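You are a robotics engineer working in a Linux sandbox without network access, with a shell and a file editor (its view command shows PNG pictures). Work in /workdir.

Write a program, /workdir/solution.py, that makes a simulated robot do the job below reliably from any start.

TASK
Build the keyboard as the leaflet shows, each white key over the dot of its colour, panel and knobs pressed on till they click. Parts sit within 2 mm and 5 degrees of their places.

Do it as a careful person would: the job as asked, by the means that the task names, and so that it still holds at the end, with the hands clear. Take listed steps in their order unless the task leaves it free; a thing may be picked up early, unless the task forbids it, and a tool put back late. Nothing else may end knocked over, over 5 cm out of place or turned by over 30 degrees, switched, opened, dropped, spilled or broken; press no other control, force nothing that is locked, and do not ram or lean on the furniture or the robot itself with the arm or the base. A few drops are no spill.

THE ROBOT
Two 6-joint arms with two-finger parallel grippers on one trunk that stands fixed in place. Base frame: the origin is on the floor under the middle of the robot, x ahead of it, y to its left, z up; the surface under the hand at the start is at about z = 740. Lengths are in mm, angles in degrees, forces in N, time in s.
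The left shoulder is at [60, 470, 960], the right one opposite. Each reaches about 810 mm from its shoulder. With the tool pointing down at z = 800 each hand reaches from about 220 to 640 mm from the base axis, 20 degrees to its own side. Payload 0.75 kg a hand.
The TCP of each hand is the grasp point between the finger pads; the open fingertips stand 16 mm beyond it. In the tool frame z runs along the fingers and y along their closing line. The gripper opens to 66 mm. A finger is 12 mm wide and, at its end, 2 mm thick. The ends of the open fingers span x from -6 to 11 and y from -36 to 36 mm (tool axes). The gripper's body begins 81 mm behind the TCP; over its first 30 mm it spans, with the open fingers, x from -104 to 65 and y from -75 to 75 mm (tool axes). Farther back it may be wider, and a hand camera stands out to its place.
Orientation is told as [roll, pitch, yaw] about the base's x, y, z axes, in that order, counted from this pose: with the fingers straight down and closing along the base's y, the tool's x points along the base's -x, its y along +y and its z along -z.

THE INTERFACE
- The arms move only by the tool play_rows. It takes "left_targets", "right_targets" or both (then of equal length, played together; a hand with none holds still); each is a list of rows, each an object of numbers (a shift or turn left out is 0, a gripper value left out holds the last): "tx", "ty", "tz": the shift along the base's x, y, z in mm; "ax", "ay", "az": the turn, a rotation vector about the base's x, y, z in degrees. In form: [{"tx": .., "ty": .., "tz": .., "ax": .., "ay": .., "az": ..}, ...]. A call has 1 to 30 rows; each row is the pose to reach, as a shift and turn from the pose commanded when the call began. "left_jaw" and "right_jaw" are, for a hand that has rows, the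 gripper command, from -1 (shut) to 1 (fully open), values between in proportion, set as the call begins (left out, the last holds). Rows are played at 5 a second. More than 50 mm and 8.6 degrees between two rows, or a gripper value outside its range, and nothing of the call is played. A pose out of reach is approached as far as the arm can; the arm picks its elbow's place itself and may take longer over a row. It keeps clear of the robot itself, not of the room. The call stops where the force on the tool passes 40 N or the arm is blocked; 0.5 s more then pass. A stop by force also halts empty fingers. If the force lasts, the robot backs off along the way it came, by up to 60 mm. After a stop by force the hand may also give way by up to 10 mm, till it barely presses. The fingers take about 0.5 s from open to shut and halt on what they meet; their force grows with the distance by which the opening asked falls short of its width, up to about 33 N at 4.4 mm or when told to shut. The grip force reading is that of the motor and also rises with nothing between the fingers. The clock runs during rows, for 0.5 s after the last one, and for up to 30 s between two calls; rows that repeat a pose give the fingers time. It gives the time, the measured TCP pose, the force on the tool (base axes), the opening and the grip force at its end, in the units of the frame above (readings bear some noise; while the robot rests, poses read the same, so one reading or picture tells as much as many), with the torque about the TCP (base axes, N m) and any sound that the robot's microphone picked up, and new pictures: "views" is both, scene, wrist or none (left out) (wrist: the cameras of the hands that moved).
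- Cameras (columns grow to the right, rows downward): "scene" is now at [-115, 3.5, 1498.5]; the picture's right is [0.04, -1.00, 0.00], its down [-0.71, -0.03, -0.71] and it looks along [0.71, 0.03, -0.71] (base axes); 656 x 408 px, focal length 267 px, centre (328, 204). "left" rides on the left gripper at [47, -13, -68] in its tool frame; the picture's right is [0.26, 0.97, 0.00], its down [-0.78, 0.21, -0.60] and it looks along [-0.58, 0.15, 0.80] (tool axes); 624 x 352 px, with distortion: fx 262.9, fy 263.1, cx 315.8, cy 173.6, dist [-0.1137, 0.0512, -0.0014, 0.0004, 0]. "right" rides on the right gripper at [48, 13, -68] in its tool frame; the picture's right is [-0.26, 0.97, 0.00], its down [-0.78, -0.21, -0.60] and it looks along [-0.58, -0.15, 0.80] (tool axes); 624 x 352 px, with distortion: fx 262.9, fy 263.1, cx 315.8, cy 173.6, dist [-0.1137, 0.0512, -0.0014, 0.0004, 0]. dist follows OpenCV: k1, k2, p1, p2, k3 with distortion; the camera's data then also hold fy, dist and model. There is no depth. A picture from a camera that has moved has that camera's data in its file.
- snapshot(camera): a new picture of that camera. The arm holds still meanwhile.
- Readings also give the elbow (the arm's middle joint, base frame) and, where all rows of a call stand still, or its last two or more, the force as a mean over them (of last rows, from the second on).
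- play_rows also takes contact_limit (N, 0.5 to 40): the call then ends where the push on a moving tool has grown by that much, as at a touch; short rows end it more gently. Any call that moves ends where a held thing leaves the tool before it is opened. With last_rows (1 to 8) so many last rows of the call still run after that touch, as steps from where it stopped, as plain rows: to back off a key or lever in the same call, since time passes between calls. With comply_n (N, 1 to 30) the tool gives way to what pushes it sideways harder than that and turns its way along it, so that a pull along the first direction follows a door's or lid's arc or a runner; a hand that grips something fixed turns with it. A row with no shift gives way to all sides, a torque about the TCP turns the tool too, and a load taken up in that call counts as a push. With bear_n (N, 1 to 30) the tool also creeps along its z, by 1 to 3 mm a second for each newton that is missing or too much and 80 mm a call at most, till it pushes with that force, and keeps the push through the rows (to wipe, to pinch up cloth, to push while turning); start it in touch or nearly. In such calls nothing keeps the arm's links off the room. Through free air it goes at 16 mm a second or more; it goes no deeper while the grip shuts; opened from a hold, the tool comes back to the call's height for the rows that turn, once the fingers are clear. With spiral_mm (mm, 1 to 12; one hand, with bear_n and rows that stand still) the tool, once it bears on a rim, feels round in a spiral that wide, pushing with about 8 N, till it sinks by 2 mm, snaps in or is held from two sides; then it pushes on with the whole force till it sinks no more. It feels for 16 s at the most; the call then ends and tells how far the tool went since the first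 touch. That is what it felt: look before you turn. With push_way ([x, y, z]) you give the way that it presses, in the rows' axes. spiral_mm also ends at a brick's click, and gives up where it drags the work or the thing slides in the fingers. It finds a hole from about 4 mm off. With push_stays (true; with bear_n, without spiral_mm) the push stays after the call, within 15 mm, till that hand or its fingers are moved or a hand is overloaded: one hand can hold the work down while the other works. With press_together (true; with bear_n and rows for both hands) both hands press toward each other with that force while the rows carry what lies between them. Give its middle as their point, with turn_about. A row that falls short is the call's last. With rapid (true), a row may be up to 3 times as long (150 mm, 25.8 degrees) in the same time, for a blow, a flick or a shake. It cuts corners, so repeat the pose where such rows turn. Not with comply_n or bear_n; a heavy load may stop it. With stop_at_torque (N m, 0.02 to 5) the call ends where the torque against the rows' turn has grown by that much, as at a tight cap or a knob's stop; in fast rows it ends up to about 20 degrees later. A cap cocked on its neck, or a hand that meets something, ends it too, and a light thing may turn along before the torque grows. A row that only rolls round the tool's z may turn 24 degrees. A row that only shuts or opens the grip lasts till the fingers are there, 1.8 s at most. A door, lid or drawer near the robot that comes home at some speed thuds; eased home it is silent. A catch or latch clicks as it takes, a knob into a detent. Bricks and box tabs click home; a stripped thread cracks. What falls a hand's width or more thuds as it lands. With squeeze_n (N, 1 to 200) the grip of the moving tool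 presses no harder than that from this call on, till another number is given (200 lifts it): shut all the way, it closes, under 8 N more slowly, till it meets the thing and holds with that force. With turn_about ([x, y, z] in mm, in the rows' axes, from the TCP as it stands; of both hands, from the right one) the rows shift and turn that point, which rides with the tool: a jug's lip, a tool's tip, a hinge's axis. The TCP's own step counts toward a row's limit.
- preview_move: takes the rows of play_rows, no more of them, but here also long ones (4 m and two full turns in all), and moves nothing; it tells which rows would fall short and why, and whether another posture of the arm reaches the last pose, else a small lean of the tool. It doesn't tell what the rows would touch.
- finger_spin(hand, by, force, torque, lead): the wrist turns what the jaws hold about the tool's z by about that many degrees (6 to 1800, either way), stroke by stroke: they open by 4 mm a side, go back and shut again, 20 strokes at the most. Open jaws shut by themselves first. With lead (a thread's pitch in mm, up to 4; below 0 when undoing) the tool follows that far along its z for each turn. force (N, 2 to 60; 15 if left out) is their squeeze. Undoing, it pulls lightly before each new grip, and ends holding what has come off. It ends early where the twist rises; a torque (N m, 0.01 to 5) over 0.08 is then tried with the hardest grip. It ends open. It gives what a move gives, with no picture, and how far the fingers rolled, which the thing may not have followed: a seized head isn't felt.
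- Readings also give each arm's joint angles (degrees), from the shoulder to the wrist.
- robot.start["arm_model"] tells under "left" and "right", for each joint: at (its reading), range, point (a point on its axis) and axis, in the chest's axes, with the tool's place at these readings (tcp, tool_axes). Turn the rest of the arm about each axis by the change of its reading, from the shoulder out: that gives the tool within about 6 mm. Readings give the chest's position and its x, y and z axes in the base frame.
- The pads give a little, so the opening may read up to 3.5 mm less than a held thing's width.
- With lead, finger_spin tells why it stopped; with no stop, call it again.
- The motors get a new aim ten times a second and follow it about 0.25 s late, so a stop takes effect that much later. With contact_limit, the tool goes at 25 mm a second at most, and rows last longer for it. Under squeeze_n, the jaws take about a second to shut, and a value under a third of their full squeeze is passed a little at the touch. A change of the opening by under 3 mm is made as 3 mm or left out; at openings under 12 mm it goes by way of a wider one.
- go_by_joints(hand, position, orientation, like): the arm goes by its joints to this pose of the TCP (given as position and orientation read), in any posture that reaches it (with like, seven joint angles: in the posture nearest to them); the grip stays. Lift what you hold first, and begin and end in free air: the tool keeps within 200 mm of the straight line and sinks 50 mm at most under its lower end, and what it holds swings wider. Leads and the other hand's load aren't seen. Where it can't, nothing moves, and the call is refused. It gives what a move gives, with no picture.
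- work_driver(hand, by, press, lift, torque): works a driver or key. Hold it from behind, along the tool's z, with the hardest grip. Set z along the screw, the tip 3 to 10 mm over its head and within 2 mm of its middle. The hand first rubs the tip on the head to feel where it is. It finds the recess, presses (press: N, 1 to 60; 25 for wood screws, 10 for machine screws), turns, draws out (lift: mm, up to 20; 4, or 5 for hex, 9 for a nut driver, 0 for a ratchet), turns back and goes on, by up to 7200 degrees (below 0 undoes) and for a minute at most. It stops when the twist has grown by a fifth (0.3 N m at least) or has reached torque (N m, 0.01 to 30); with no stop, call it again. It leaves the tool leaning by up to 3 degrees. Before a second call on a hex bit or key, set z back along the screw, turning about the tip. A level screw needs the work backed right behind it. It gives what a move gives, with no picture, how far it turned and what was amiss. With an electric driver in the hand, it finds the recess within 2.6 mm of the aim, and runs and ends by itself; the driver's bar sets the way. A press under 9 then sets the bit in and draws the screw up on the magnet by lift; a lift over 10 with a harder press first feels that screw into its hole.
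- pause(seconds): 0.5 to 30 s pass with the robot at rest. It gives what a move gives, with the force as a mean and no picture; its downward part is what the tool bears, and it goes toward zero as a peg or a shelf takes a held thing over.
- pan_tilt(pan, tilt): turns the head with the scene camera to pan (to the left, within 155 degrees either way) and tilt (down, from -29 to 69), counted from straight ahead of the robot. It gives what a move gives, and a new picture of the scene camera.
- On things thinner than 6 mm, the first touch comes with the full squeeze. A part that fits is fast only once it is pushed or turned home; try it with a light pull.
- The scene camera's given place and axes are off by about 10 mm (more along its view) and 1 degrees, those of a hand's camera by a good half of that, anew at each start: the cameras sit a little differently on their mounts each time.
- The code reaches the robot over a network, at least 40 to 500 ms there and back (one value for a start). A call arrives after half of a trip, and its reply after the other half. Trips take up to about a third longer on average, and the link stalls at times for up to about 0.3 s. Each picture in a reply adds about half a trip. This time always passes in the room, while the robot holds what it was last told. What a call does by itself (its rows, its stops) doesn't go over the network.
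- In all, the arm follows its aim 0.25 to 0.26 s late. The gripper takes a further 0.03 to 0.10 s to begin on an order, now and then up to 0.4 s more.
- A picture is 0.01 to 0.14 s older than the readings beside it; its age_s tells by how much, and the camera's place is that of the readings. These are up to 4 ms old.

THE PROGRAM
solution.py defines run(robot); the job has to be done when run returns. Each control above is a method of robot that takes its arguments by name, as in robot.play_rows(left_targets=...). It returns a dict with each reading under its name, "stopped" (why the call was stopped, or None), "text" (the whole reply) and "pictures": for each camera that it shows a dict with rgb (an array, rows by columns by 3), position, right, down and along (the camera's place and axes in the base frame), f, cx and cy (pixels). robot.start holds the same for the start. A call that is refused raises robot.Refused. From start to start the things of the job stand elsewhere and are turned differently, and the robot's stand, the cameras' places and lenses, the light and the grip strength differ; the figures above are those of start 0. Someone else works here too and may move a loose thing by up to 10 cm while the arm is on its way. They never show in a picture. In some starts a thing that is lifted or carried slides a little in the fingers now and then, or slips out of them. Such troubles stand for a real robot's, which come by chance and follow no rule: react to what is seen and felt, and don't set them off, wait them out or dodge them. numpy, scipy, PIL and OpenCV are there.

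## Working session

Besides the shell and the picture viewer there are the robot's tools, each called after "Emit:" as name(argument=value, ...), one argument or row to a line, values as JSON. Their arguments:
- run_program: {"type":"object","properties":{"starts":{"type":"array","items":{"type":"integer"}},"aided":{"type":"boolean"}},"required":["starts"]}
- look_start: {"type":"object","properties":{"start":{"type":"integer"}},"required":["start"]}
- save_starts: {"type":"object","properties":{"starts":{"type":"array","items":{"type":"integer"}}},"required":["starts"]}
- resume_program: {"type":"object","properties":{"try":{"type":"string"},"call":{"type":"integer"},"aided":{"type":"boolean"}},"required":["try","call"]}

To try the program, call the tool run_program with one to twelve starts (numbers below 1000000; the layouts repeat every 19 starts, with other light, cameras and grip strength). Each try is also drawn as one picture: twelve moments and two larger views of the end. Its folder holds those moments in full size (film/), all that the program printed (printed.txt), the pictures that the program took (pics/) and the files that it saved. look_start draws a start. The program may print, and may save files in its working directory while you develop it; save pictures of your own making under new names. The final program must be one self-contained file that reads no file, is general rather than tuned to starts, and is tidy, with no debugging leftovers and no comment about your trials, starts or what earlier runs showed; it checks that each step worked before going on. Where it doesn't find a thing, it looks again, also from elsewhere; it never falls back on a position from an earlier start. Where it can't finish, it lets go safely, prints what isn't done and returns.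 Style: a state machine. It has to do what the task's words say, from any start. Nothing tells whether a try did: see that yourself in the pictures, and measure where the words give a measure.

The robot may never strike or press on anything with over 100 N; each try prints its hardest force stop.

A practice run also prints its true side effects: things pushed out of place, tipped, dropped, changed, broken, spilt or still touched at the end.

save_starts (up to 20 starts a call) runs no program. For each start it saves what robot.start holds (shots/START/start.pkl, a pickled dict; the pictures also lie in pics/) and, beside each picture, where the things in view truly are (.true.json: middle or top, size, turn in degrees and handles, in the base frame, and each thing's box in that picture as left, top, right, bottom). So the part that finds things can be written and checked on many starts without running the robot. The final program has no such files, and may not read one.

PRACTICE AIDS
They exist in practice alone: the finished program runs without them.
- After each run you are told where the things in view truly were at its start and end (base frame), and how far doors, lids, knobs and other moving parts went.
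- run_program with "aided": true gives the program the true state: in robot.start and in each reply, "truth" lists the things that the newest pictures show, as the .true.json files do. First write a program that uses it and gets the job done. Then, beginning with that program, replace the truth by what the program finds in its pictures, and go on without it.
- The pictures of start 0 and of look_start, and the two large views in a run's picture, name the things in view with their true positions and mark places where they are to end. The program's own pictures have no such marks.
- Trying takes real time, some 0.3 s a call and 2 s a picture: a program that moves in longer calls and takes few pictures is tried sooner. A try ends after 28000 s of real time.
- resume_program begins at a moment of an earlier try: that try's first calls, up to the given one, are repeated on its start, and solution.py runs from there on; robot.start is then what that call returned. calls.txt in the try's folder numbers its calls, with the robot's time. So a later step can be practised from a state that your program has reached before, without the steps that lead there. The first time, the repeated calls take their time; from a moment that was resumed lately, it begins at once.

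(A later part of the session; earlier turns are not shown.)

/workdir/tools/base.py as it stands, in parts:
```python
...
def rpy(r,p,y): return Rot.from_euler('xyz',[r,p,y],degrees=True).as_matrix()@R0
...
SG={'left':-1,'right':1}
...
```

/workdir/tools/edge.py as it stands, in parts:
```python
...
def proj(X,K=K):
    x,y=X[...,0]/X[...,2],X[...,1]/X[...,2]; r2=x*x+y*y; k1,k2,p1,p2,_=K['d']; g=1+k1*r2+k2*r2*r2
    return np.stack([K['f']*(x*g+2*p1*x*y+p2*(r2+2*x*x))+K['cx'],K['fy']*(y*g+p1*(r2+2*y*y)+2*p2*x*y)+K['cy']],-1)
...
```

View /workdir/v/a.png

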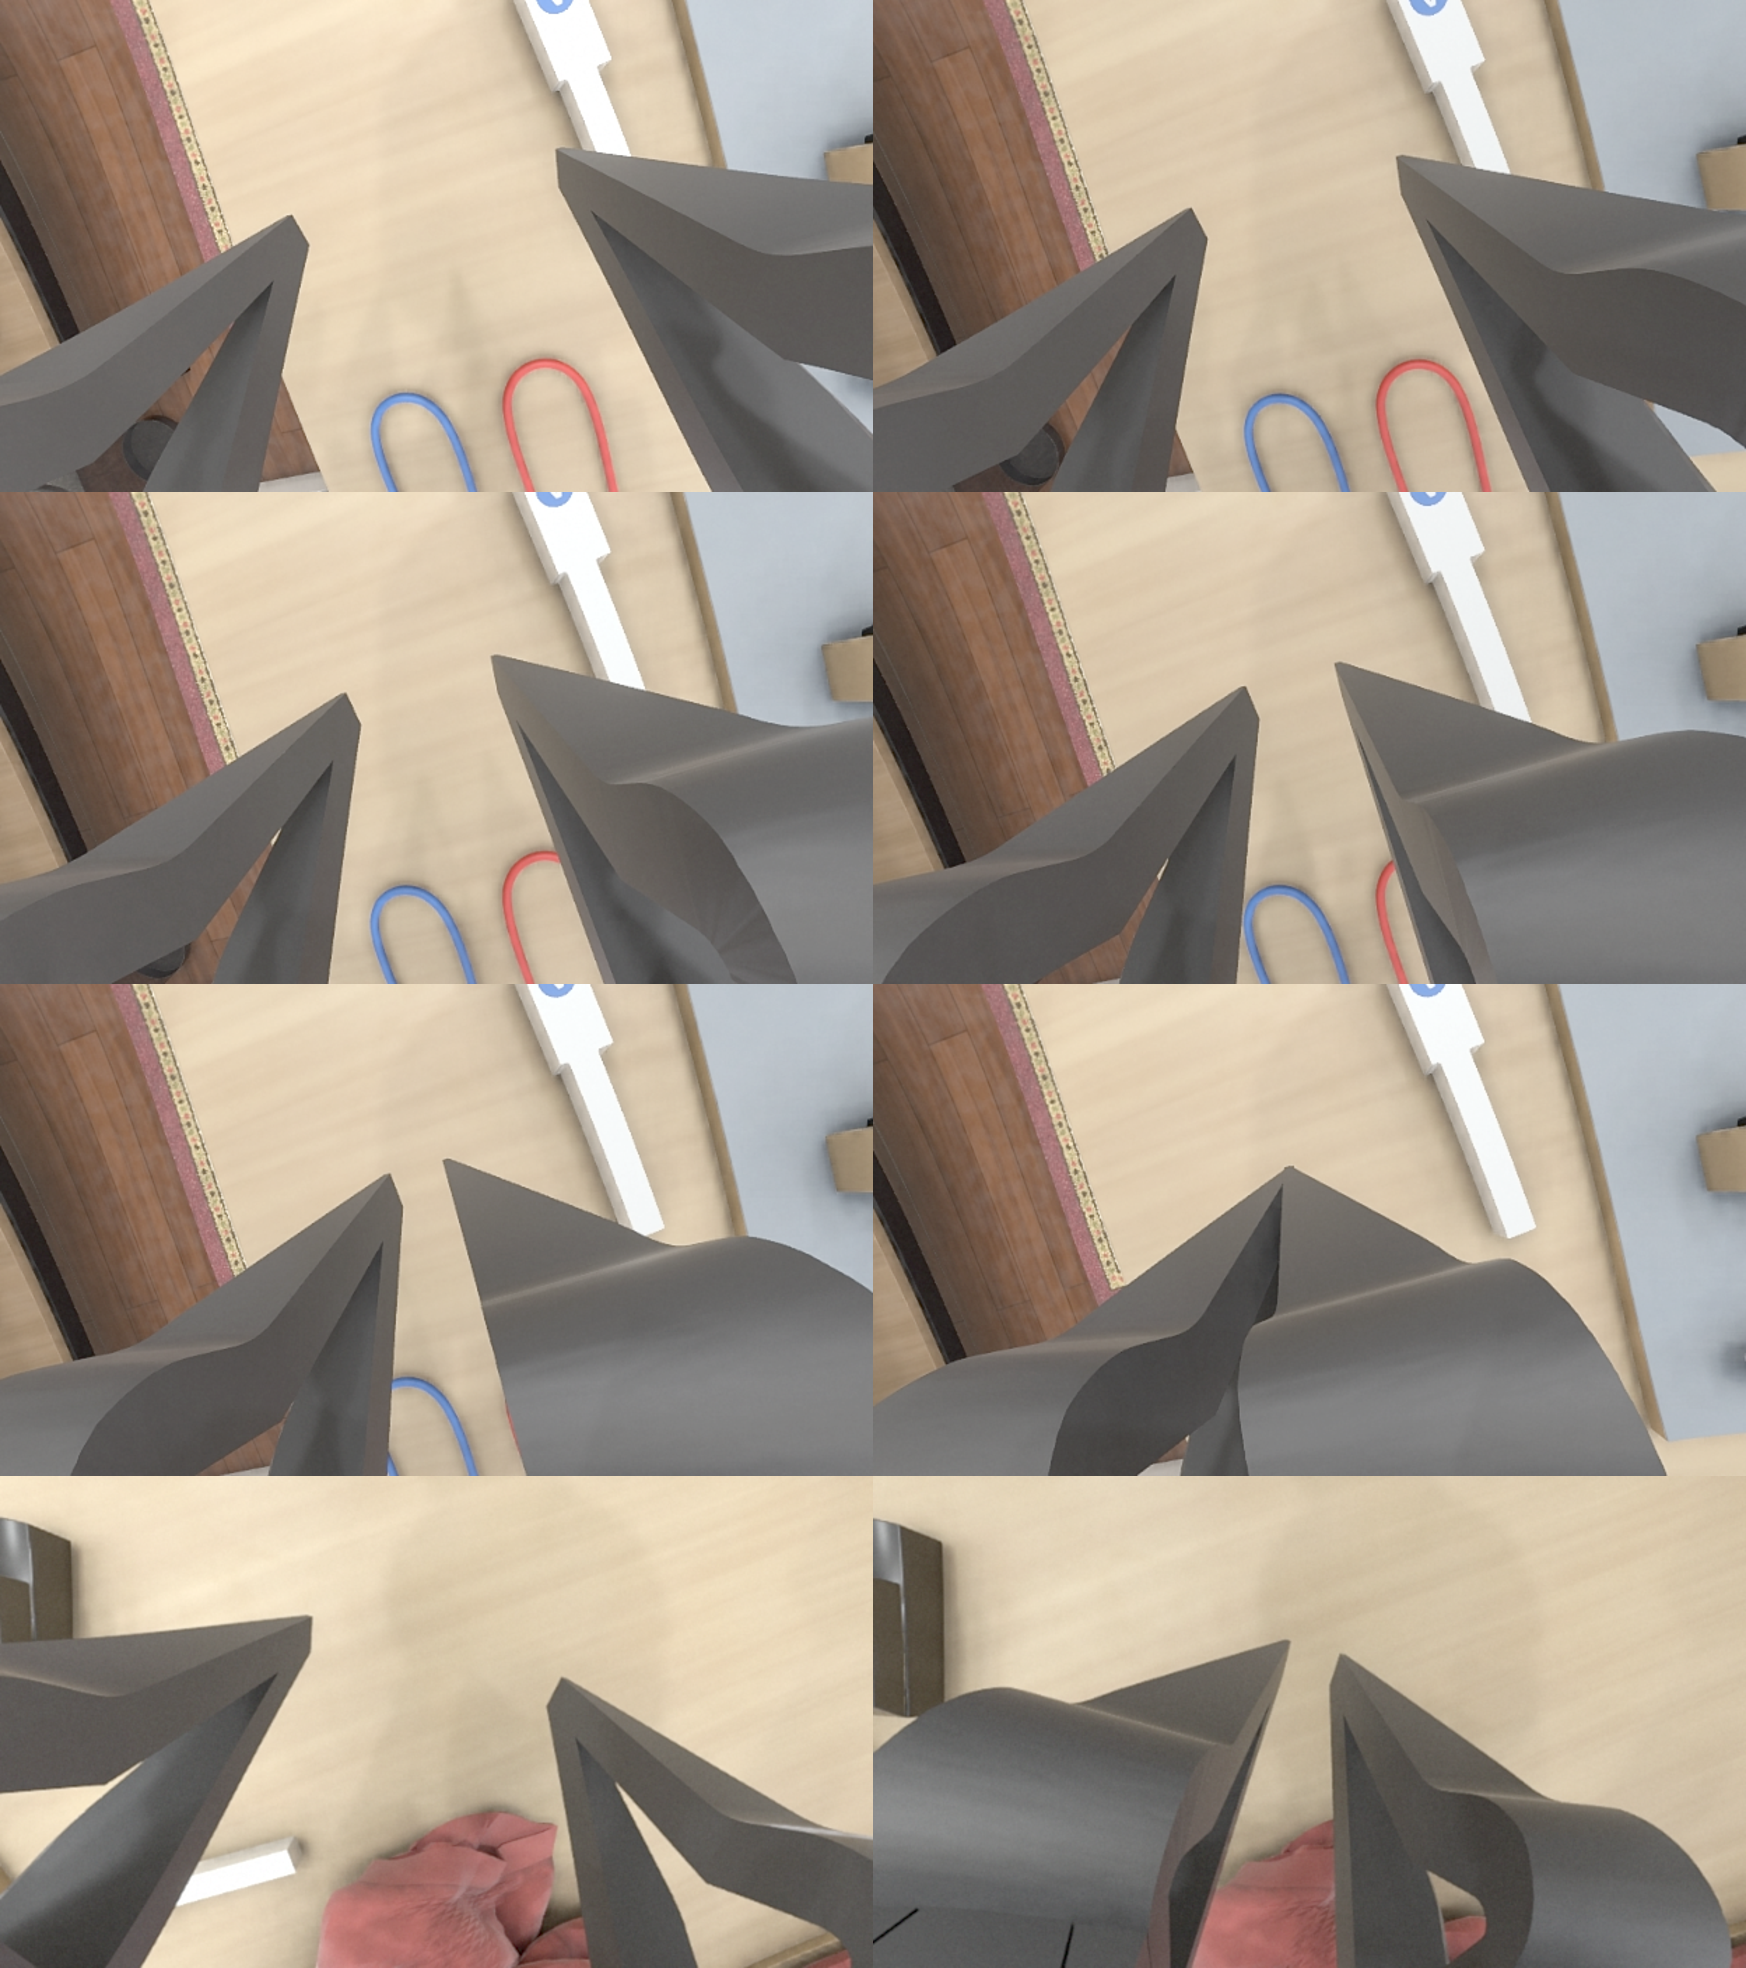

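View /workdir/v/b.png

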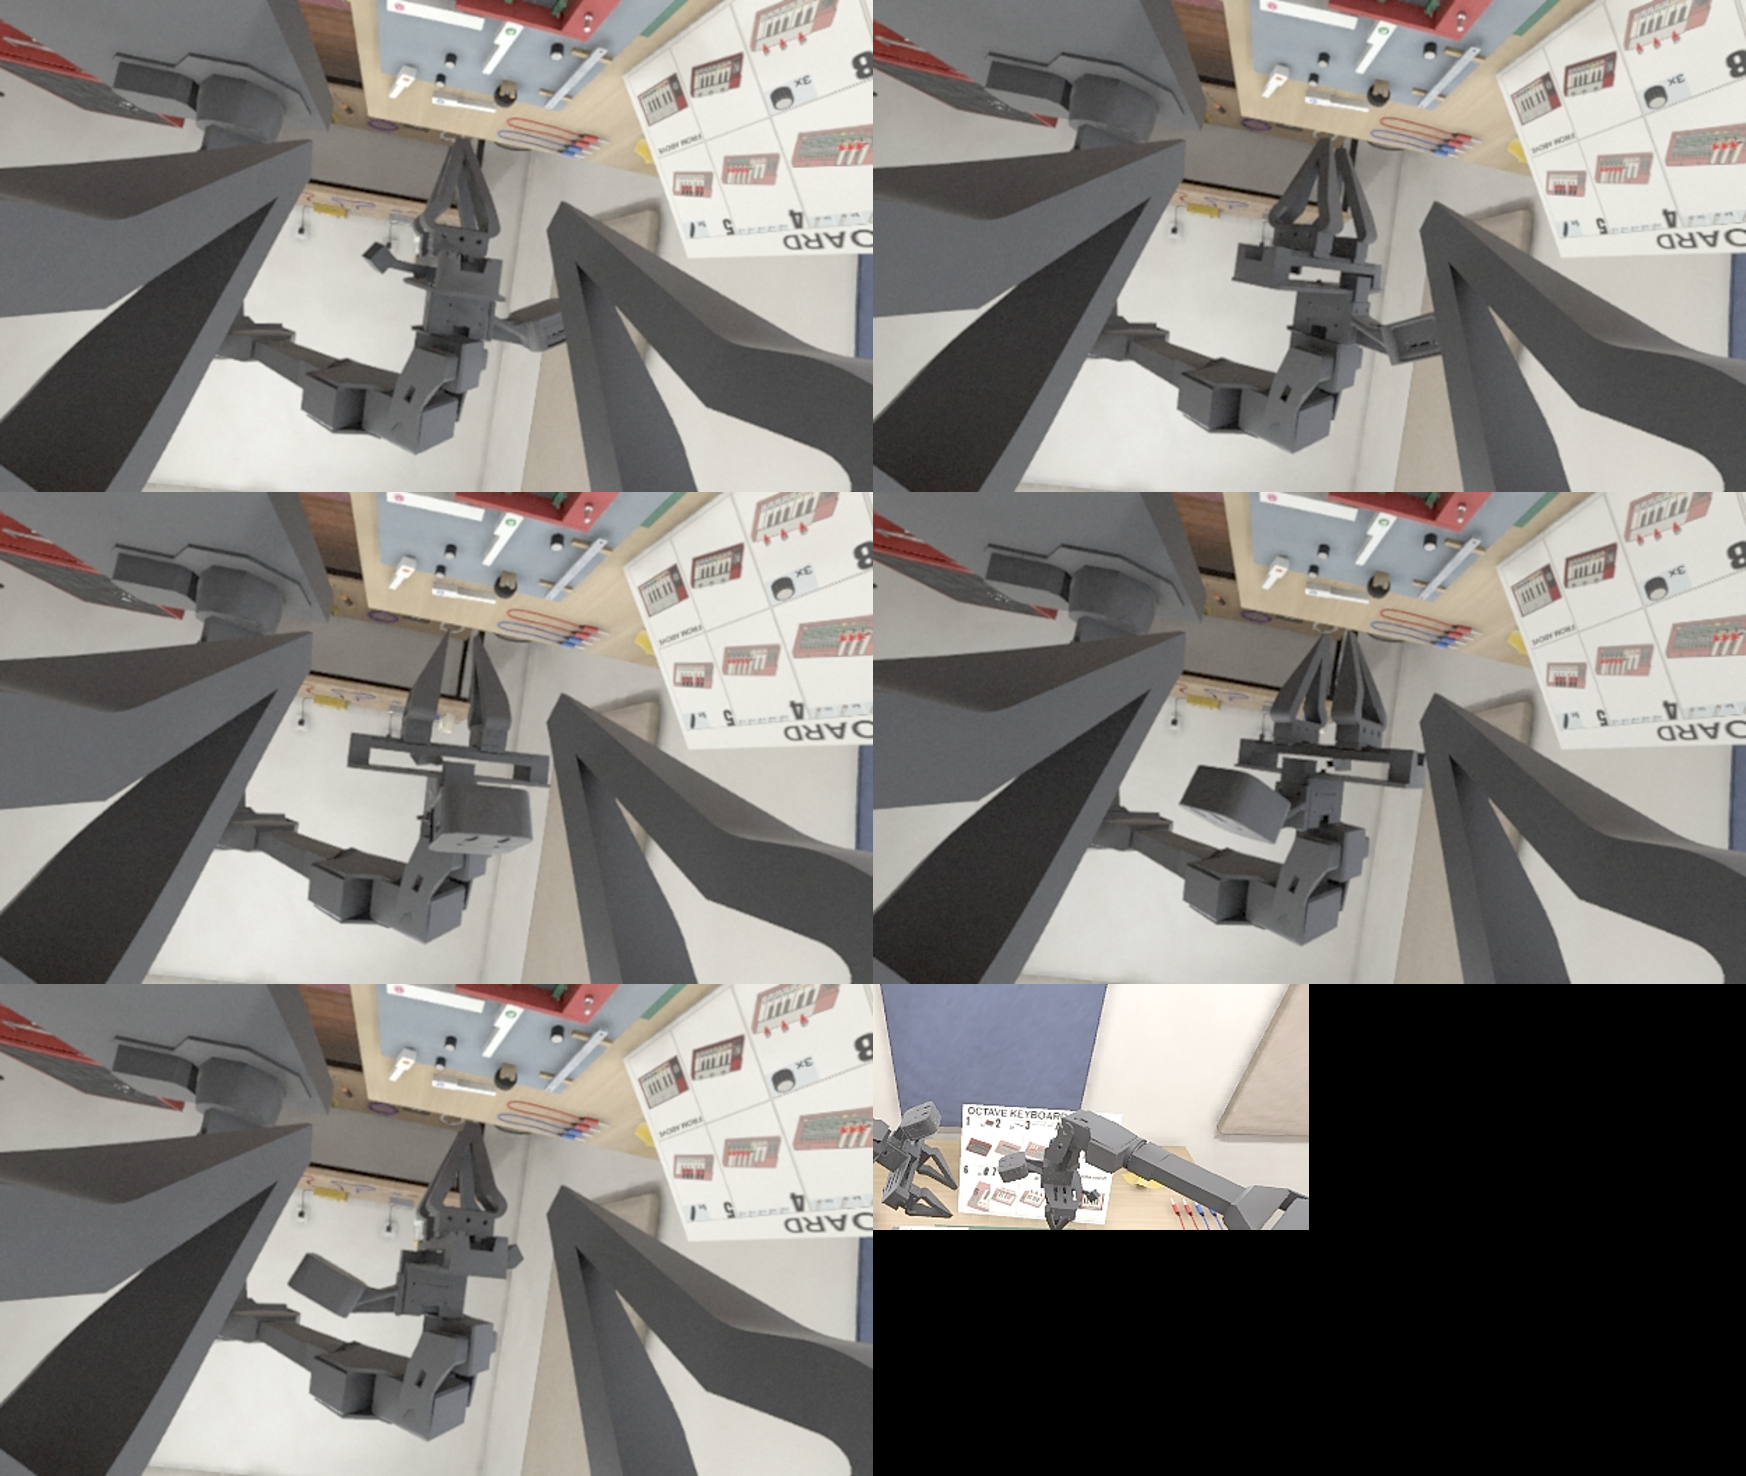

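```bash
cd /workdir; cat > tools/fing.py <<'E'
from edge import *
import glob
np.set_printoptions(linewidth=200,suppress=True,precision=2)
def orth(M): u,_,vt=np.linalg.svd(M); return u@vt
NOM={}
for s in SG:
    P=[];Rs=[]
    for k in range(19):
        d=pickle.load(open(f'shots/{k}/start.pkl','rb')); c=d['pictures'][s]; R=rpy(*d[s+'_orientation'])
        P.append(R.T@(c['position']-d[s+'_position'])); Rs.append(R.T@np.c_[c['right'],c['down'],c['along']])
    NOM[s]=(np.mean(P,0),orth(np.mean(Rs,0)))
    if __name__=='__main__': print(s,np.mean(P,0),np.std(P,0),np.round(NOM[s][1].T,4).tolist(),np.std(Rs,0).max())
if __name__=='__main__':
    obs=[(65.9,-1,'A',292,214),(65.9,-1,'B',309,246),(65.9,-1,'H',273,281),(65.9,1,'A',555,148),(65.9,1,'B',558,187),(65.9,1,'H',590,208),(65.9,1,'C',770,253),
    (50.9,-1,'A',319,207),(50.9,-1,'B',334,240),(50.9,-1,'H',302,275),(50.9,1,'A',523,155),(50.9,1,'B',527,194),(50.9,1,'H',553,217),(50.9,1,'C',692,272),
    (35.9,-1,'A',346,200),(35.9,-1,'B',360,233),(35.9,-1,'H',332,268),(35.9,1,'A',492,163),(35.9,1,'B',497,200),(35.9,1,'C',610,291),(35.9,1,'D',780,233),
    (22,-1,'A',373,194),(22,-1,'B',386,227),(22,-1,'H',363,262),(22,1,'A',462,170),(22,1,'C',532,310),(22,1,'D',717,250),(12.9,-1,'A',391,189),(12.9,-1,'B',403,222),(12.9,-1,'H',383,257),(12.9,1,'A',443,176),(12.9,1,'C',482,321),(12.9,1,'D',670,262),(0,1,'D',592,279),(0,-1,'D',187,357),
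    (65.9,-1,'E',260,492),(50.9,-1,'E',293,492),(35.9,-1,'E',328,492),(22,-1,'E',362,492),(12.9,-1,'E',385,492),(65.9,1,'E',716,492),(50.9,1,'E',662,492),(35.9,1,'E',605,492)]
    V0=dict(A=(6,0,16),B=(-6,0,16),H=(0,0,0),C=(15,0,-30),D=(15,15,-30),E=(-15,0,-45))
    def res(v):
        V=dict(zip(V0,v[6:].reshape(-1,3))); p,R=NOM['right']; p=p+v[:3]; R=Rot.from_rotvec(v[3:6],degrees=True).as_matrix()@R; out=[]
        for w,g,n,x,y in obs:
            f=lambda X:proj(((X+[0,w/2,0])*[1,g,1]-p)@R); uv=np.array([x,y])/1.4-.5
            if n=='E':
                c=f(V['B']+(V['E']-V['B'])*np.linspace(.5,1.5,50)[:,None]); k=np.argmin(np.linalg.norm(c-uv,axis=1)[:-1]); t=c[k+1]-c[k]; t/=np.linalg.norm(t); d=uv-c[k]; out+=[t[0]*d[1]-t[1]*d[0]]
            else: out+=list((f(V[n])-uv)*(.3 if n in 'CD' else 1))
        return np.r_[out,v[:3]*.02,v[3:6]*.1,V['E'][2]+45,V['A'][2]+V['B'][2]-32,V['A'][0]+V['B'][0]]
    s=least_squares(res,np.r_[np.zeros(6),np.ravel(list(V0.values()))]); print(s.x[:6],dict(zip(V0,np.round(s.x[6:].reshape(-1,3),2).tolist())),s.fun.std())
E
python3 tools/fing.py
```

```text
left [ 47.55 -12.47 -68.51] [1.05 0.94 0.45] [[0.2564, 0.9666, 0.0001], [-0.7756, 0.2058, -0.5967], [-0.5767, 0.1529, 0.8025]] 0.0009725183323269684
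right [ 47.64  12.61 -67.82] [0.77 0.88 0.15] [[-0.2557, 0.9668, 0.0001], [-0.7757, -0.2051, -0.5969], [-0.577, -0.1527, 0.8023]] 0.0009476869627385216
[-5.4   3.48  6.01 -0.58 -0.36  0.55] {'A': [4.39, 0.25, 17.19], 'B': [-4.39, -0.39, 14.81], 'H': [-1.02, 1.77, -1.84], 'C': [15.7, 6.7, -38.23], 'D': [14.45, 25.2, -34.82], 'E': [-27.04, 6.64, -44.99]} 0.5635353125607653
```

```bash
cd /workdir && ls && ls tools runs && cat tools/base.py
```

```text
pics
runs
shots
solution.py
start0
tools
v
runs:
002_start1
003_start0
004_start0
005_start13
006_start0
007_start0
008_start0
008_start1
008_start2
008_start3
009_start0

tools:
ba0.py
ba1.py
ba2.py
base.py
edge.py
fing.py
kin0.py
rect.py
t.py
tab.py
up.py
import numpy as np, cv2, pickle, time
from scipy.spatial.transform import Rotation as Rot
R0=np.diag([-1.,1,-1])
def rpy(r,p,y): return Rot.from_euler('xyz',[r,p,y],degrees=True).as_matrix()@R0
class Arm:
    def __init__(s,robot,side):
        s.r=robot; s.side=side; s.last=robot.start
        s.cp,s.cR=s.pose()
    def pose(s):
        return np.array(s.last[s.side+'_position'],float), rpy(*s.last[s.side+'_orientation'])
    def go(s,p,R,step=40,astep=7,hold=1,**kw):
        p=np.array(p,float)
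        while True:
            d=p-s.cp; rv=Rot.from_matrix(R@s.cR.T).as_rotvec(degrees=True)
            n=max(1,int(np.ceil(max(np.linalg.norm(d)/step,np.linalg.norm(rv)/astep))))
            m=min(n,30-hold)
            rows=[dict(zip(('tx','ty','tz','ax','ay','az'),map(float,np.r_[d,rv]*k/n))) for k in list(range(1,m+1))+[m]*hold]
            k2=dict(kw)
            if m<n: k2.pop('views',None)
            s.last=s.r.play_rows(**{s.side+'_targets':rows},**k2)
            s.cp=s.cp+d*m/n; s.cR=Rot.from_rotvec(rv*m/n,degrees=True).as_matrix()@s.cR
            if s.last['stopped']:
                print('STOP',s.last['stopped']); s.cp,s.cR=s.pose(); return s.last
            if m==n: return s.last
CAMP={'left':np.array([47,-13,-68.]),'right':np.array([48,13,-68.])}
CAMA={'left':np.array([-.58,.15,.8]),'right':np.array([-.58,-.15,.8])}
def look(arm,target,dist,R,**kw):
    a=R@CAMA[arm.side]; a/=np.linalg.norm(a)
    p=np.array(target)-a*dist-R@CAMP[arm.side]
    return arm.go(p,R,views='wrist',**kw)
def rx(a): c,s=np.cos(a),np.sin(a); return np.array([[1,0,0],[0,c,-s],[0,s,c]])
def ry(a): c,s=np.cos(a),np.sin(a); return np.array([[c,0,s],[0,1,0],[-s,0,c]])
def rz(a): c,s=np.cos(a),np.sin(a); return np.array([[c,-s,0],[s,c,0],[0,0,1]])
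SG={'left':-1,'right':1}
def six(q): return np.array([q[0],q[1],q[3],q[4],q[5],q[6]],float)
def fk(side,q):
    g=SG[side]; a=np.radians(q)
    R=rz(g*a[0])@ry(a[1]); p=np.array([60,-470*g,960.])+R@[60,0,300]
    R=R@ry(a[2]); p=p+R@[0,0,300]
    R=R@rz(g*a[3])@ry(a[4])@rz(g*a[5])
    return p+R@[0,0,199.7],R
def ik(side,p,R):
    g=SG[side]; w=np.array(p)-R[:,2]*199.7-[60,-470*g,960]
    q1=np.arctan2(w[1],w[0]); d=np.linalg.norm(w); l1=np.hypot(60,300); b=np.arctan2(60,300)
    if d>l1+300: return None
    e=np.arccos(np.clip((d*d-l1*l1-9e4)/(2*l1*300),-1,1))
    s=np.arctan2(np.hypot(w[0],w[1]),w[2])-np.arctan2(300*np.sin(e),l1+300*np.cos(e))
    q2=s-b; q3=e+b
    M=(rz(q1)@ry(q2+q3)).T@R
    q5=np.arccos(np.clip(M[2,2],-1,1)); q4=np.arctan2(M[1,2],M[0,2]); q6=np.arctan2(M[2,1],-M[2,0])
    return np.degrees([g*q1,q2,q3,g*q4,q5,g*q6])
def reach(side,p,R):
    q=ik(side,p,R)
    return q is not None and q[2]>25 and q[1]<68 and abs(q[5])<172 and 8<q[4]<122 and abs(q[3])<170
def ori(yaw,lean,roll=0):
    """yaw of the hand about z; lean about the closing axis: + puts the hand camera on top"""
    return rz(np.radians(yaw))@ry(np.radians(lean))@rx(np.radians(roll))@R0
def lookpose(side,target,dist,R):
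    a=R@CAMA[side]; a/=np.linalg.norm(a)
    return np.array(target)-a*dist-R@CAMP[side]
def gojoint(arm,p,R,**kw):
    q0=ik(arm.side,arm.cp,arm.cR); q1=ik(arm.side,p,R)
    n=1
    while True:
        P=[]
        for k in range(n+1):
            t=k/n; _,Rk=fk(arm.side,q0+(q1-q0)*t); pk,_=fk(arm.side,q0+(q1-q0)*t)
            pk[2]=max(pk[2],arm.cp[2]+(p[2]-arm.cp[2])*t) if reach(arm.side,[pk[0],pk[1],max(pk[2],arm.cp[2]+(p[2]-arm.cp[2])*t)],Rk) else pk[2]
            P.append((pk,Rk))
        if all(np.linalg.norm(a[0]-b[0])<42 and Rot.from_matrix(a[1]@b[1].T).magnitude()<np.radians(8) for a,b in zip(P,P[1:])): break
        n+=1
    P=P[1:]+[P[-1]]*2
    while P:
        c,P=P[:20],P[20:]
        rows=[dict(zip(('tx','ty','tz','ax','ay','az'),map(float,np.r_[a-arm.cp,Rot.from_matrix(b@arm.cR.T).as_rotvec(degrees=True)]))) for a,b in c]
        k2=dict(kw)
        if P: k2.pop('views',None)
        arm.last=arm.r.play_rows(**{arm.side+'_targets':rows},**k2)
        arm.cp,arm.cR=c[-1]
        if arm.last['stopped'] or 'out of reach' in arm.last['text']:
            print('STOP',arm.last['text']); arm.cp,arm.cR=arm.pose()
    return arm.last
```

```bash
cd /workdir && cat tools/edge.py && cat tools/ba1.py && cat tools/up.py
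```

```text
import sys; sys.path.insert(0,'/workdir/tools')
from base import *
from scipy.optimize import least_squares
from scipy.ndimage import map_coordinates
K=dict(f=262.9,fy=263.1,cx=315.8,cy=173.6,d=[-0.1137,0.0512,-0.0014,0.0004,0])
def proj(X,K=K):
    x,y=X[...,0]/X[...,2],X[...,1]/X[...,2]; r2=x*x+y*y; k1,k2,p1,p2,_=K['d']; g=1+k1*r2+k2*r2*r2
    return np.stack([K['f']*(x*g+2*p1*x*y+p2*(r2+2*x*x))+K['cx'],K['fy']*(y*g+p1*(r2+2*y*y)+2*p2*x*y)+K['cy']],-1)
def box_edges(lo,hi,n):
    lo,hi=np.array(lo,float),np.array(hi,float); P=[];T=[]
    for ax in range(3):
        a,b=[k for k in range(3) if k!=ax]; t=(np.arange(n[ax])+.5)/n[ax]
        for u in (lo[a],hi[a]):
            for v in (lo[b],hi[b]):
                p=np.zeros((n[ax],3)); p[:,ax]=lo[ax]+t*(hi[ax]-lo[ax]); p[:,a]=u; p[:,b]=v; P.append(p); T.append(np.tile(np.eye(3)[ax],(n[ax],1)))
    return np.concatenate(P),np.concatenate(T)
def circle(c,r,n):
    a=np.arange(n)*2*np.pi/n
    return np.array(c)+r*np.c_[np.cos(a),np.sin(a),0*a],np.c_[-np.sin(a),np.cos(a),0*a]
def hidden(P,cam,boxes,eps=.15):
    d=cam-P; d[np.abs(d)<1e-9]=1e-9; h=np.zeros(len(P),bool)
    for lo,hi in boxes:
        a=(np.array(lo)+eps-P)/d; b=(np.array(hi)-eps-P)/d
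        t0=np.minimum(a,b).max(1); t1=np.maximum(a,b).min(1)
        h|=(t1>np.maximum(t0,0))&(t0<1)
    return h
def search(img,uv,nr,w,thr=6):
    s=np.arange(-w-1,w+1.01,.5); tg=np.c_[-nr[:,1],nr[:,0]]; pr=0
    for o in (-1,0,1):
        xy=(uv[:,None]+s[None,:,None]*nr[:,None]+o*tg[:,None]).astype(np.float32)
        pr=pr+cv2.remap(img,xy[...,0],xy[...,1],cv2.INTER_CUBIC)/3
    g=np.linalg.norm(pr[:,2:]-pr[:,:-2],axis=2); s=s[1:-1]
    gw=g*np.exp(-.5*(s/w)**2); pk=(g[:,1:-1]>=g[:,2:])&(g[:,1:-1]>=g[:,:-2]); k=np.argmax(gw[:,1:-1]*pk,1)+1; i=np.arange(len(k))
    a,b,c=g[i,k-1],g[i,k],g[i,k+1]; off=s[k]+.25*(a-c)/np.minimum(a-2*b+c,-1e-6)
    return off,(b>thr)&pk[i,k-1],b
def fingermask(ims):
    m=np.percentile(np.array([i.max(2) for i in ims]),85,axis=0)<95
    m=cv2.morphologyEx(m.astype(np.uint8),cv2.MORPH_OPEN,np.ones((3,3),np.uint8))
    return cv2.dilate(m,np.ones((11,11),np.uint8))>0
def draw(rgb,uv,ok=None,sc=2.6):
    im=cv2.resize(rgb[...,::-1],None,fx=sc,fy=sc,interpolation=cv2.INTER_CUBIC)
    for i,p in enumerate(uv): cv2.circle(im,tuple(np.round(((p+.5)*sc-.5)*16).astype(int)),20,(0,255,255) if ok is None or ok[i] else (255,0,255),-1,cv2.LINE_AA,4)
    return im
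from edge import *
P0={'xf': -21.2, 'xfi': -16.3, 'zfw': 11.4, 'yl': 148.4,'yli':144, 'yr': -102.2, 'yri': -95.1, 'zrw': 26.2, 'zlw': 15.2,'zdv':19.3, 'ydl': 102.9, 'ydr': 96.6,'yo':96., 'xd': 113.9, 'xb': 148.5, 'zd': 26.7, 'xo': 84.7, 'zo': 27.2,
 'x1a': 15.3,'x1b':23.3, 'x2a': 40.1,'x2b':48.1,'x3a':98.6,'x3b':106.4,'zr1': 9.6,'zr2':9.6,'zr3':9.6,'rd':7.4,'zb':-4,'yra':94,'yrb':-94}
def model(p):
    g=type('o',(),p)
    B=[((g.xf,g.yr,g.zb),(g.xfi,g.yl,g.zfw)),((g.xfi,g.yr,g.zb),(g.xb,g.yri,g.zrw)),((g.xfi,g.yli,g.zb),(g.xo,g.yl,g.zlw)),((g.xfi,g.ydr,g.zb),(g.xo,g.ydl,g.zdv)),
       ((g.xo,g.yo,g.zb),(g.xb,g.yl,g.zo)),((g.xd,g.yri,g.zb),(g.xb,g.yo,g.zd)),((g.x1a,g.yrb,0),(g.x1b,g.yra,g.zr1)),((g.x2a,g.yrb,0),(g.x2b,g.yra,g.zr2)),((g.x3a,g.yrb,0),(g.x3b,g.yra,g.zr3))]
    N=[(1,50,2),(40,1,6),(25,1,3),(25,1,3),(16,14,6),(8,45,6),(1,45,1),(1,45,1),(1,45,1)]
    E=[box_edges(*b,n) for b,n in zip(B,N)]+[circle((0,(3.5-i)*23.5,0),g.rd,16) for i in range(8)]
    return np.concatenate([e[0] for e in E]),np.concatenate([e[1] for e in E]),B+[((g.xf+1,g.yr+1,g.zb),(g.xb-1,g.yl-1,0))]
def measure(img,mask,P,T,B,pos,R,w):
    X=(P-pos)@R; ok=(X[:,2]>20)&(np.abs(X[:,0])<1.5*X[:,2])&(np.abs(X[:,1])<.9*X[:,2])&~hidden(P,pos,B)
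    i=np.nonzero(ok)[0]; uv=proj(X[i]); t=proj(X[i]+.5*T[i]@R)-uv; l=np.linalg.norm(t,axis=1); t/=l[:,None]; nr=np.c_[-t[:,1],t[:,0]]
    k=(uv>5).all(1)&(uv<[618,346]).all(1)&(l>.1); i,uv,nr=i[k],uv[k],nr[k]
    k=~mask[uv[:,1].astype(int),uv[:,0].astype(int)]; i,uv,nr=i[k],uv[k],nr[k]
    off,ok,g=search(img,uv,nr,w,10)
    return i[ok],(uv+off[:,None]*nr)[ok],nr[ok]
def upd(c,w): return c[0]+w[:3],Rot.from_rotvec(w[3:]/100).as_matrix()@c[1]
def fitpose(img,mask,M,c,ws):
    for w in ws:
        i,uv,nr=measure(img,mask,*M,*c,w)
        def r(v):
            p,R=upd(c,v); return np.r_[((proj((M[0][i]-p)@R)-uv)*nr).sum(1),v*.05]
        s=least_squares(r,np.zeros(6),loss='cauchy',f_scale=w/3,max_nfev=8); c=upd(c,s.x)
    return c,(np.abs(s.fun)<.7).sum(),len(i)
if __name__=='__main__':
    L=pickle.load(open('runs/006_start0/log.pkl','rb'))
    mask=fingermask([r['pictures']['right']['rgb'] for r in L[:28]])
    V=[r['pictures']['right'] for r in L[:23]]
    ims=[v['rgb'].astype(np.float32) for v in V]
    M=model(P0); cams=[]; rng=np.random.default_rng(0)
    C=Rot.from_rotvec([1.2,1.5,-4],degrees=True).as_matrix()
    for v,im in zip(V,ims):
        c0=(C@(v['position']-[410,-130,755])+[8,8,-7],C@np.c_[v['right'],v['down'],v['along']]); best=None
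        for k in range(25):
            c=upd(c0,rng.normal(size=6)*[9,9,3,1.5,1.5,1.5]*(k>0))
            o=fitpose(im,mask,M,c,[14,10,6,4,2.5])
            if best is None or o[1]>best[1]: best=o
            if best[1]>.55*best[2] and k>2: break
        cams.append(best[0]); print(k,best[1:],np.round(best[0][0]-c0[0],1),flush=True)
    pickle.dump((cams,mask),open('v/cams0.pkl','wb'))
import sys
from PIL import Image
# up.py out scale cols files... (file[:l,t,r,b])
out=sys.argv[1]; sc=float(sys.argv[2]); cols=int(sys.argv[3]); ims=[]
for f in sys.argv[4:]:
    box=None
    if ':' in f: f,b=f.split(':'); box=tuple(map(int,b.split(',')))
    im=Image.open(f).convert('RGB')
    if box: im=im.crop(box)
    if 'left' in f or 'right' in f:
        import os
        if os.environ.get('FLIP'): im=im.rotate(180)
    ims.append(im.resize((int(im.width*sc),int(im.height*sc)),Image.BICUBIC))
w=max(i.width for i in ims); h=max(i.height for i in ims); rows=(len(ims)+cols-1)//cols
M=Image.new('RGB',(w*min(cols,len(ims)),h*rows))
for k,i in enumerate(ims): M.paste(i,(k%cols*w,k//cols*h))
M.save(out)
```

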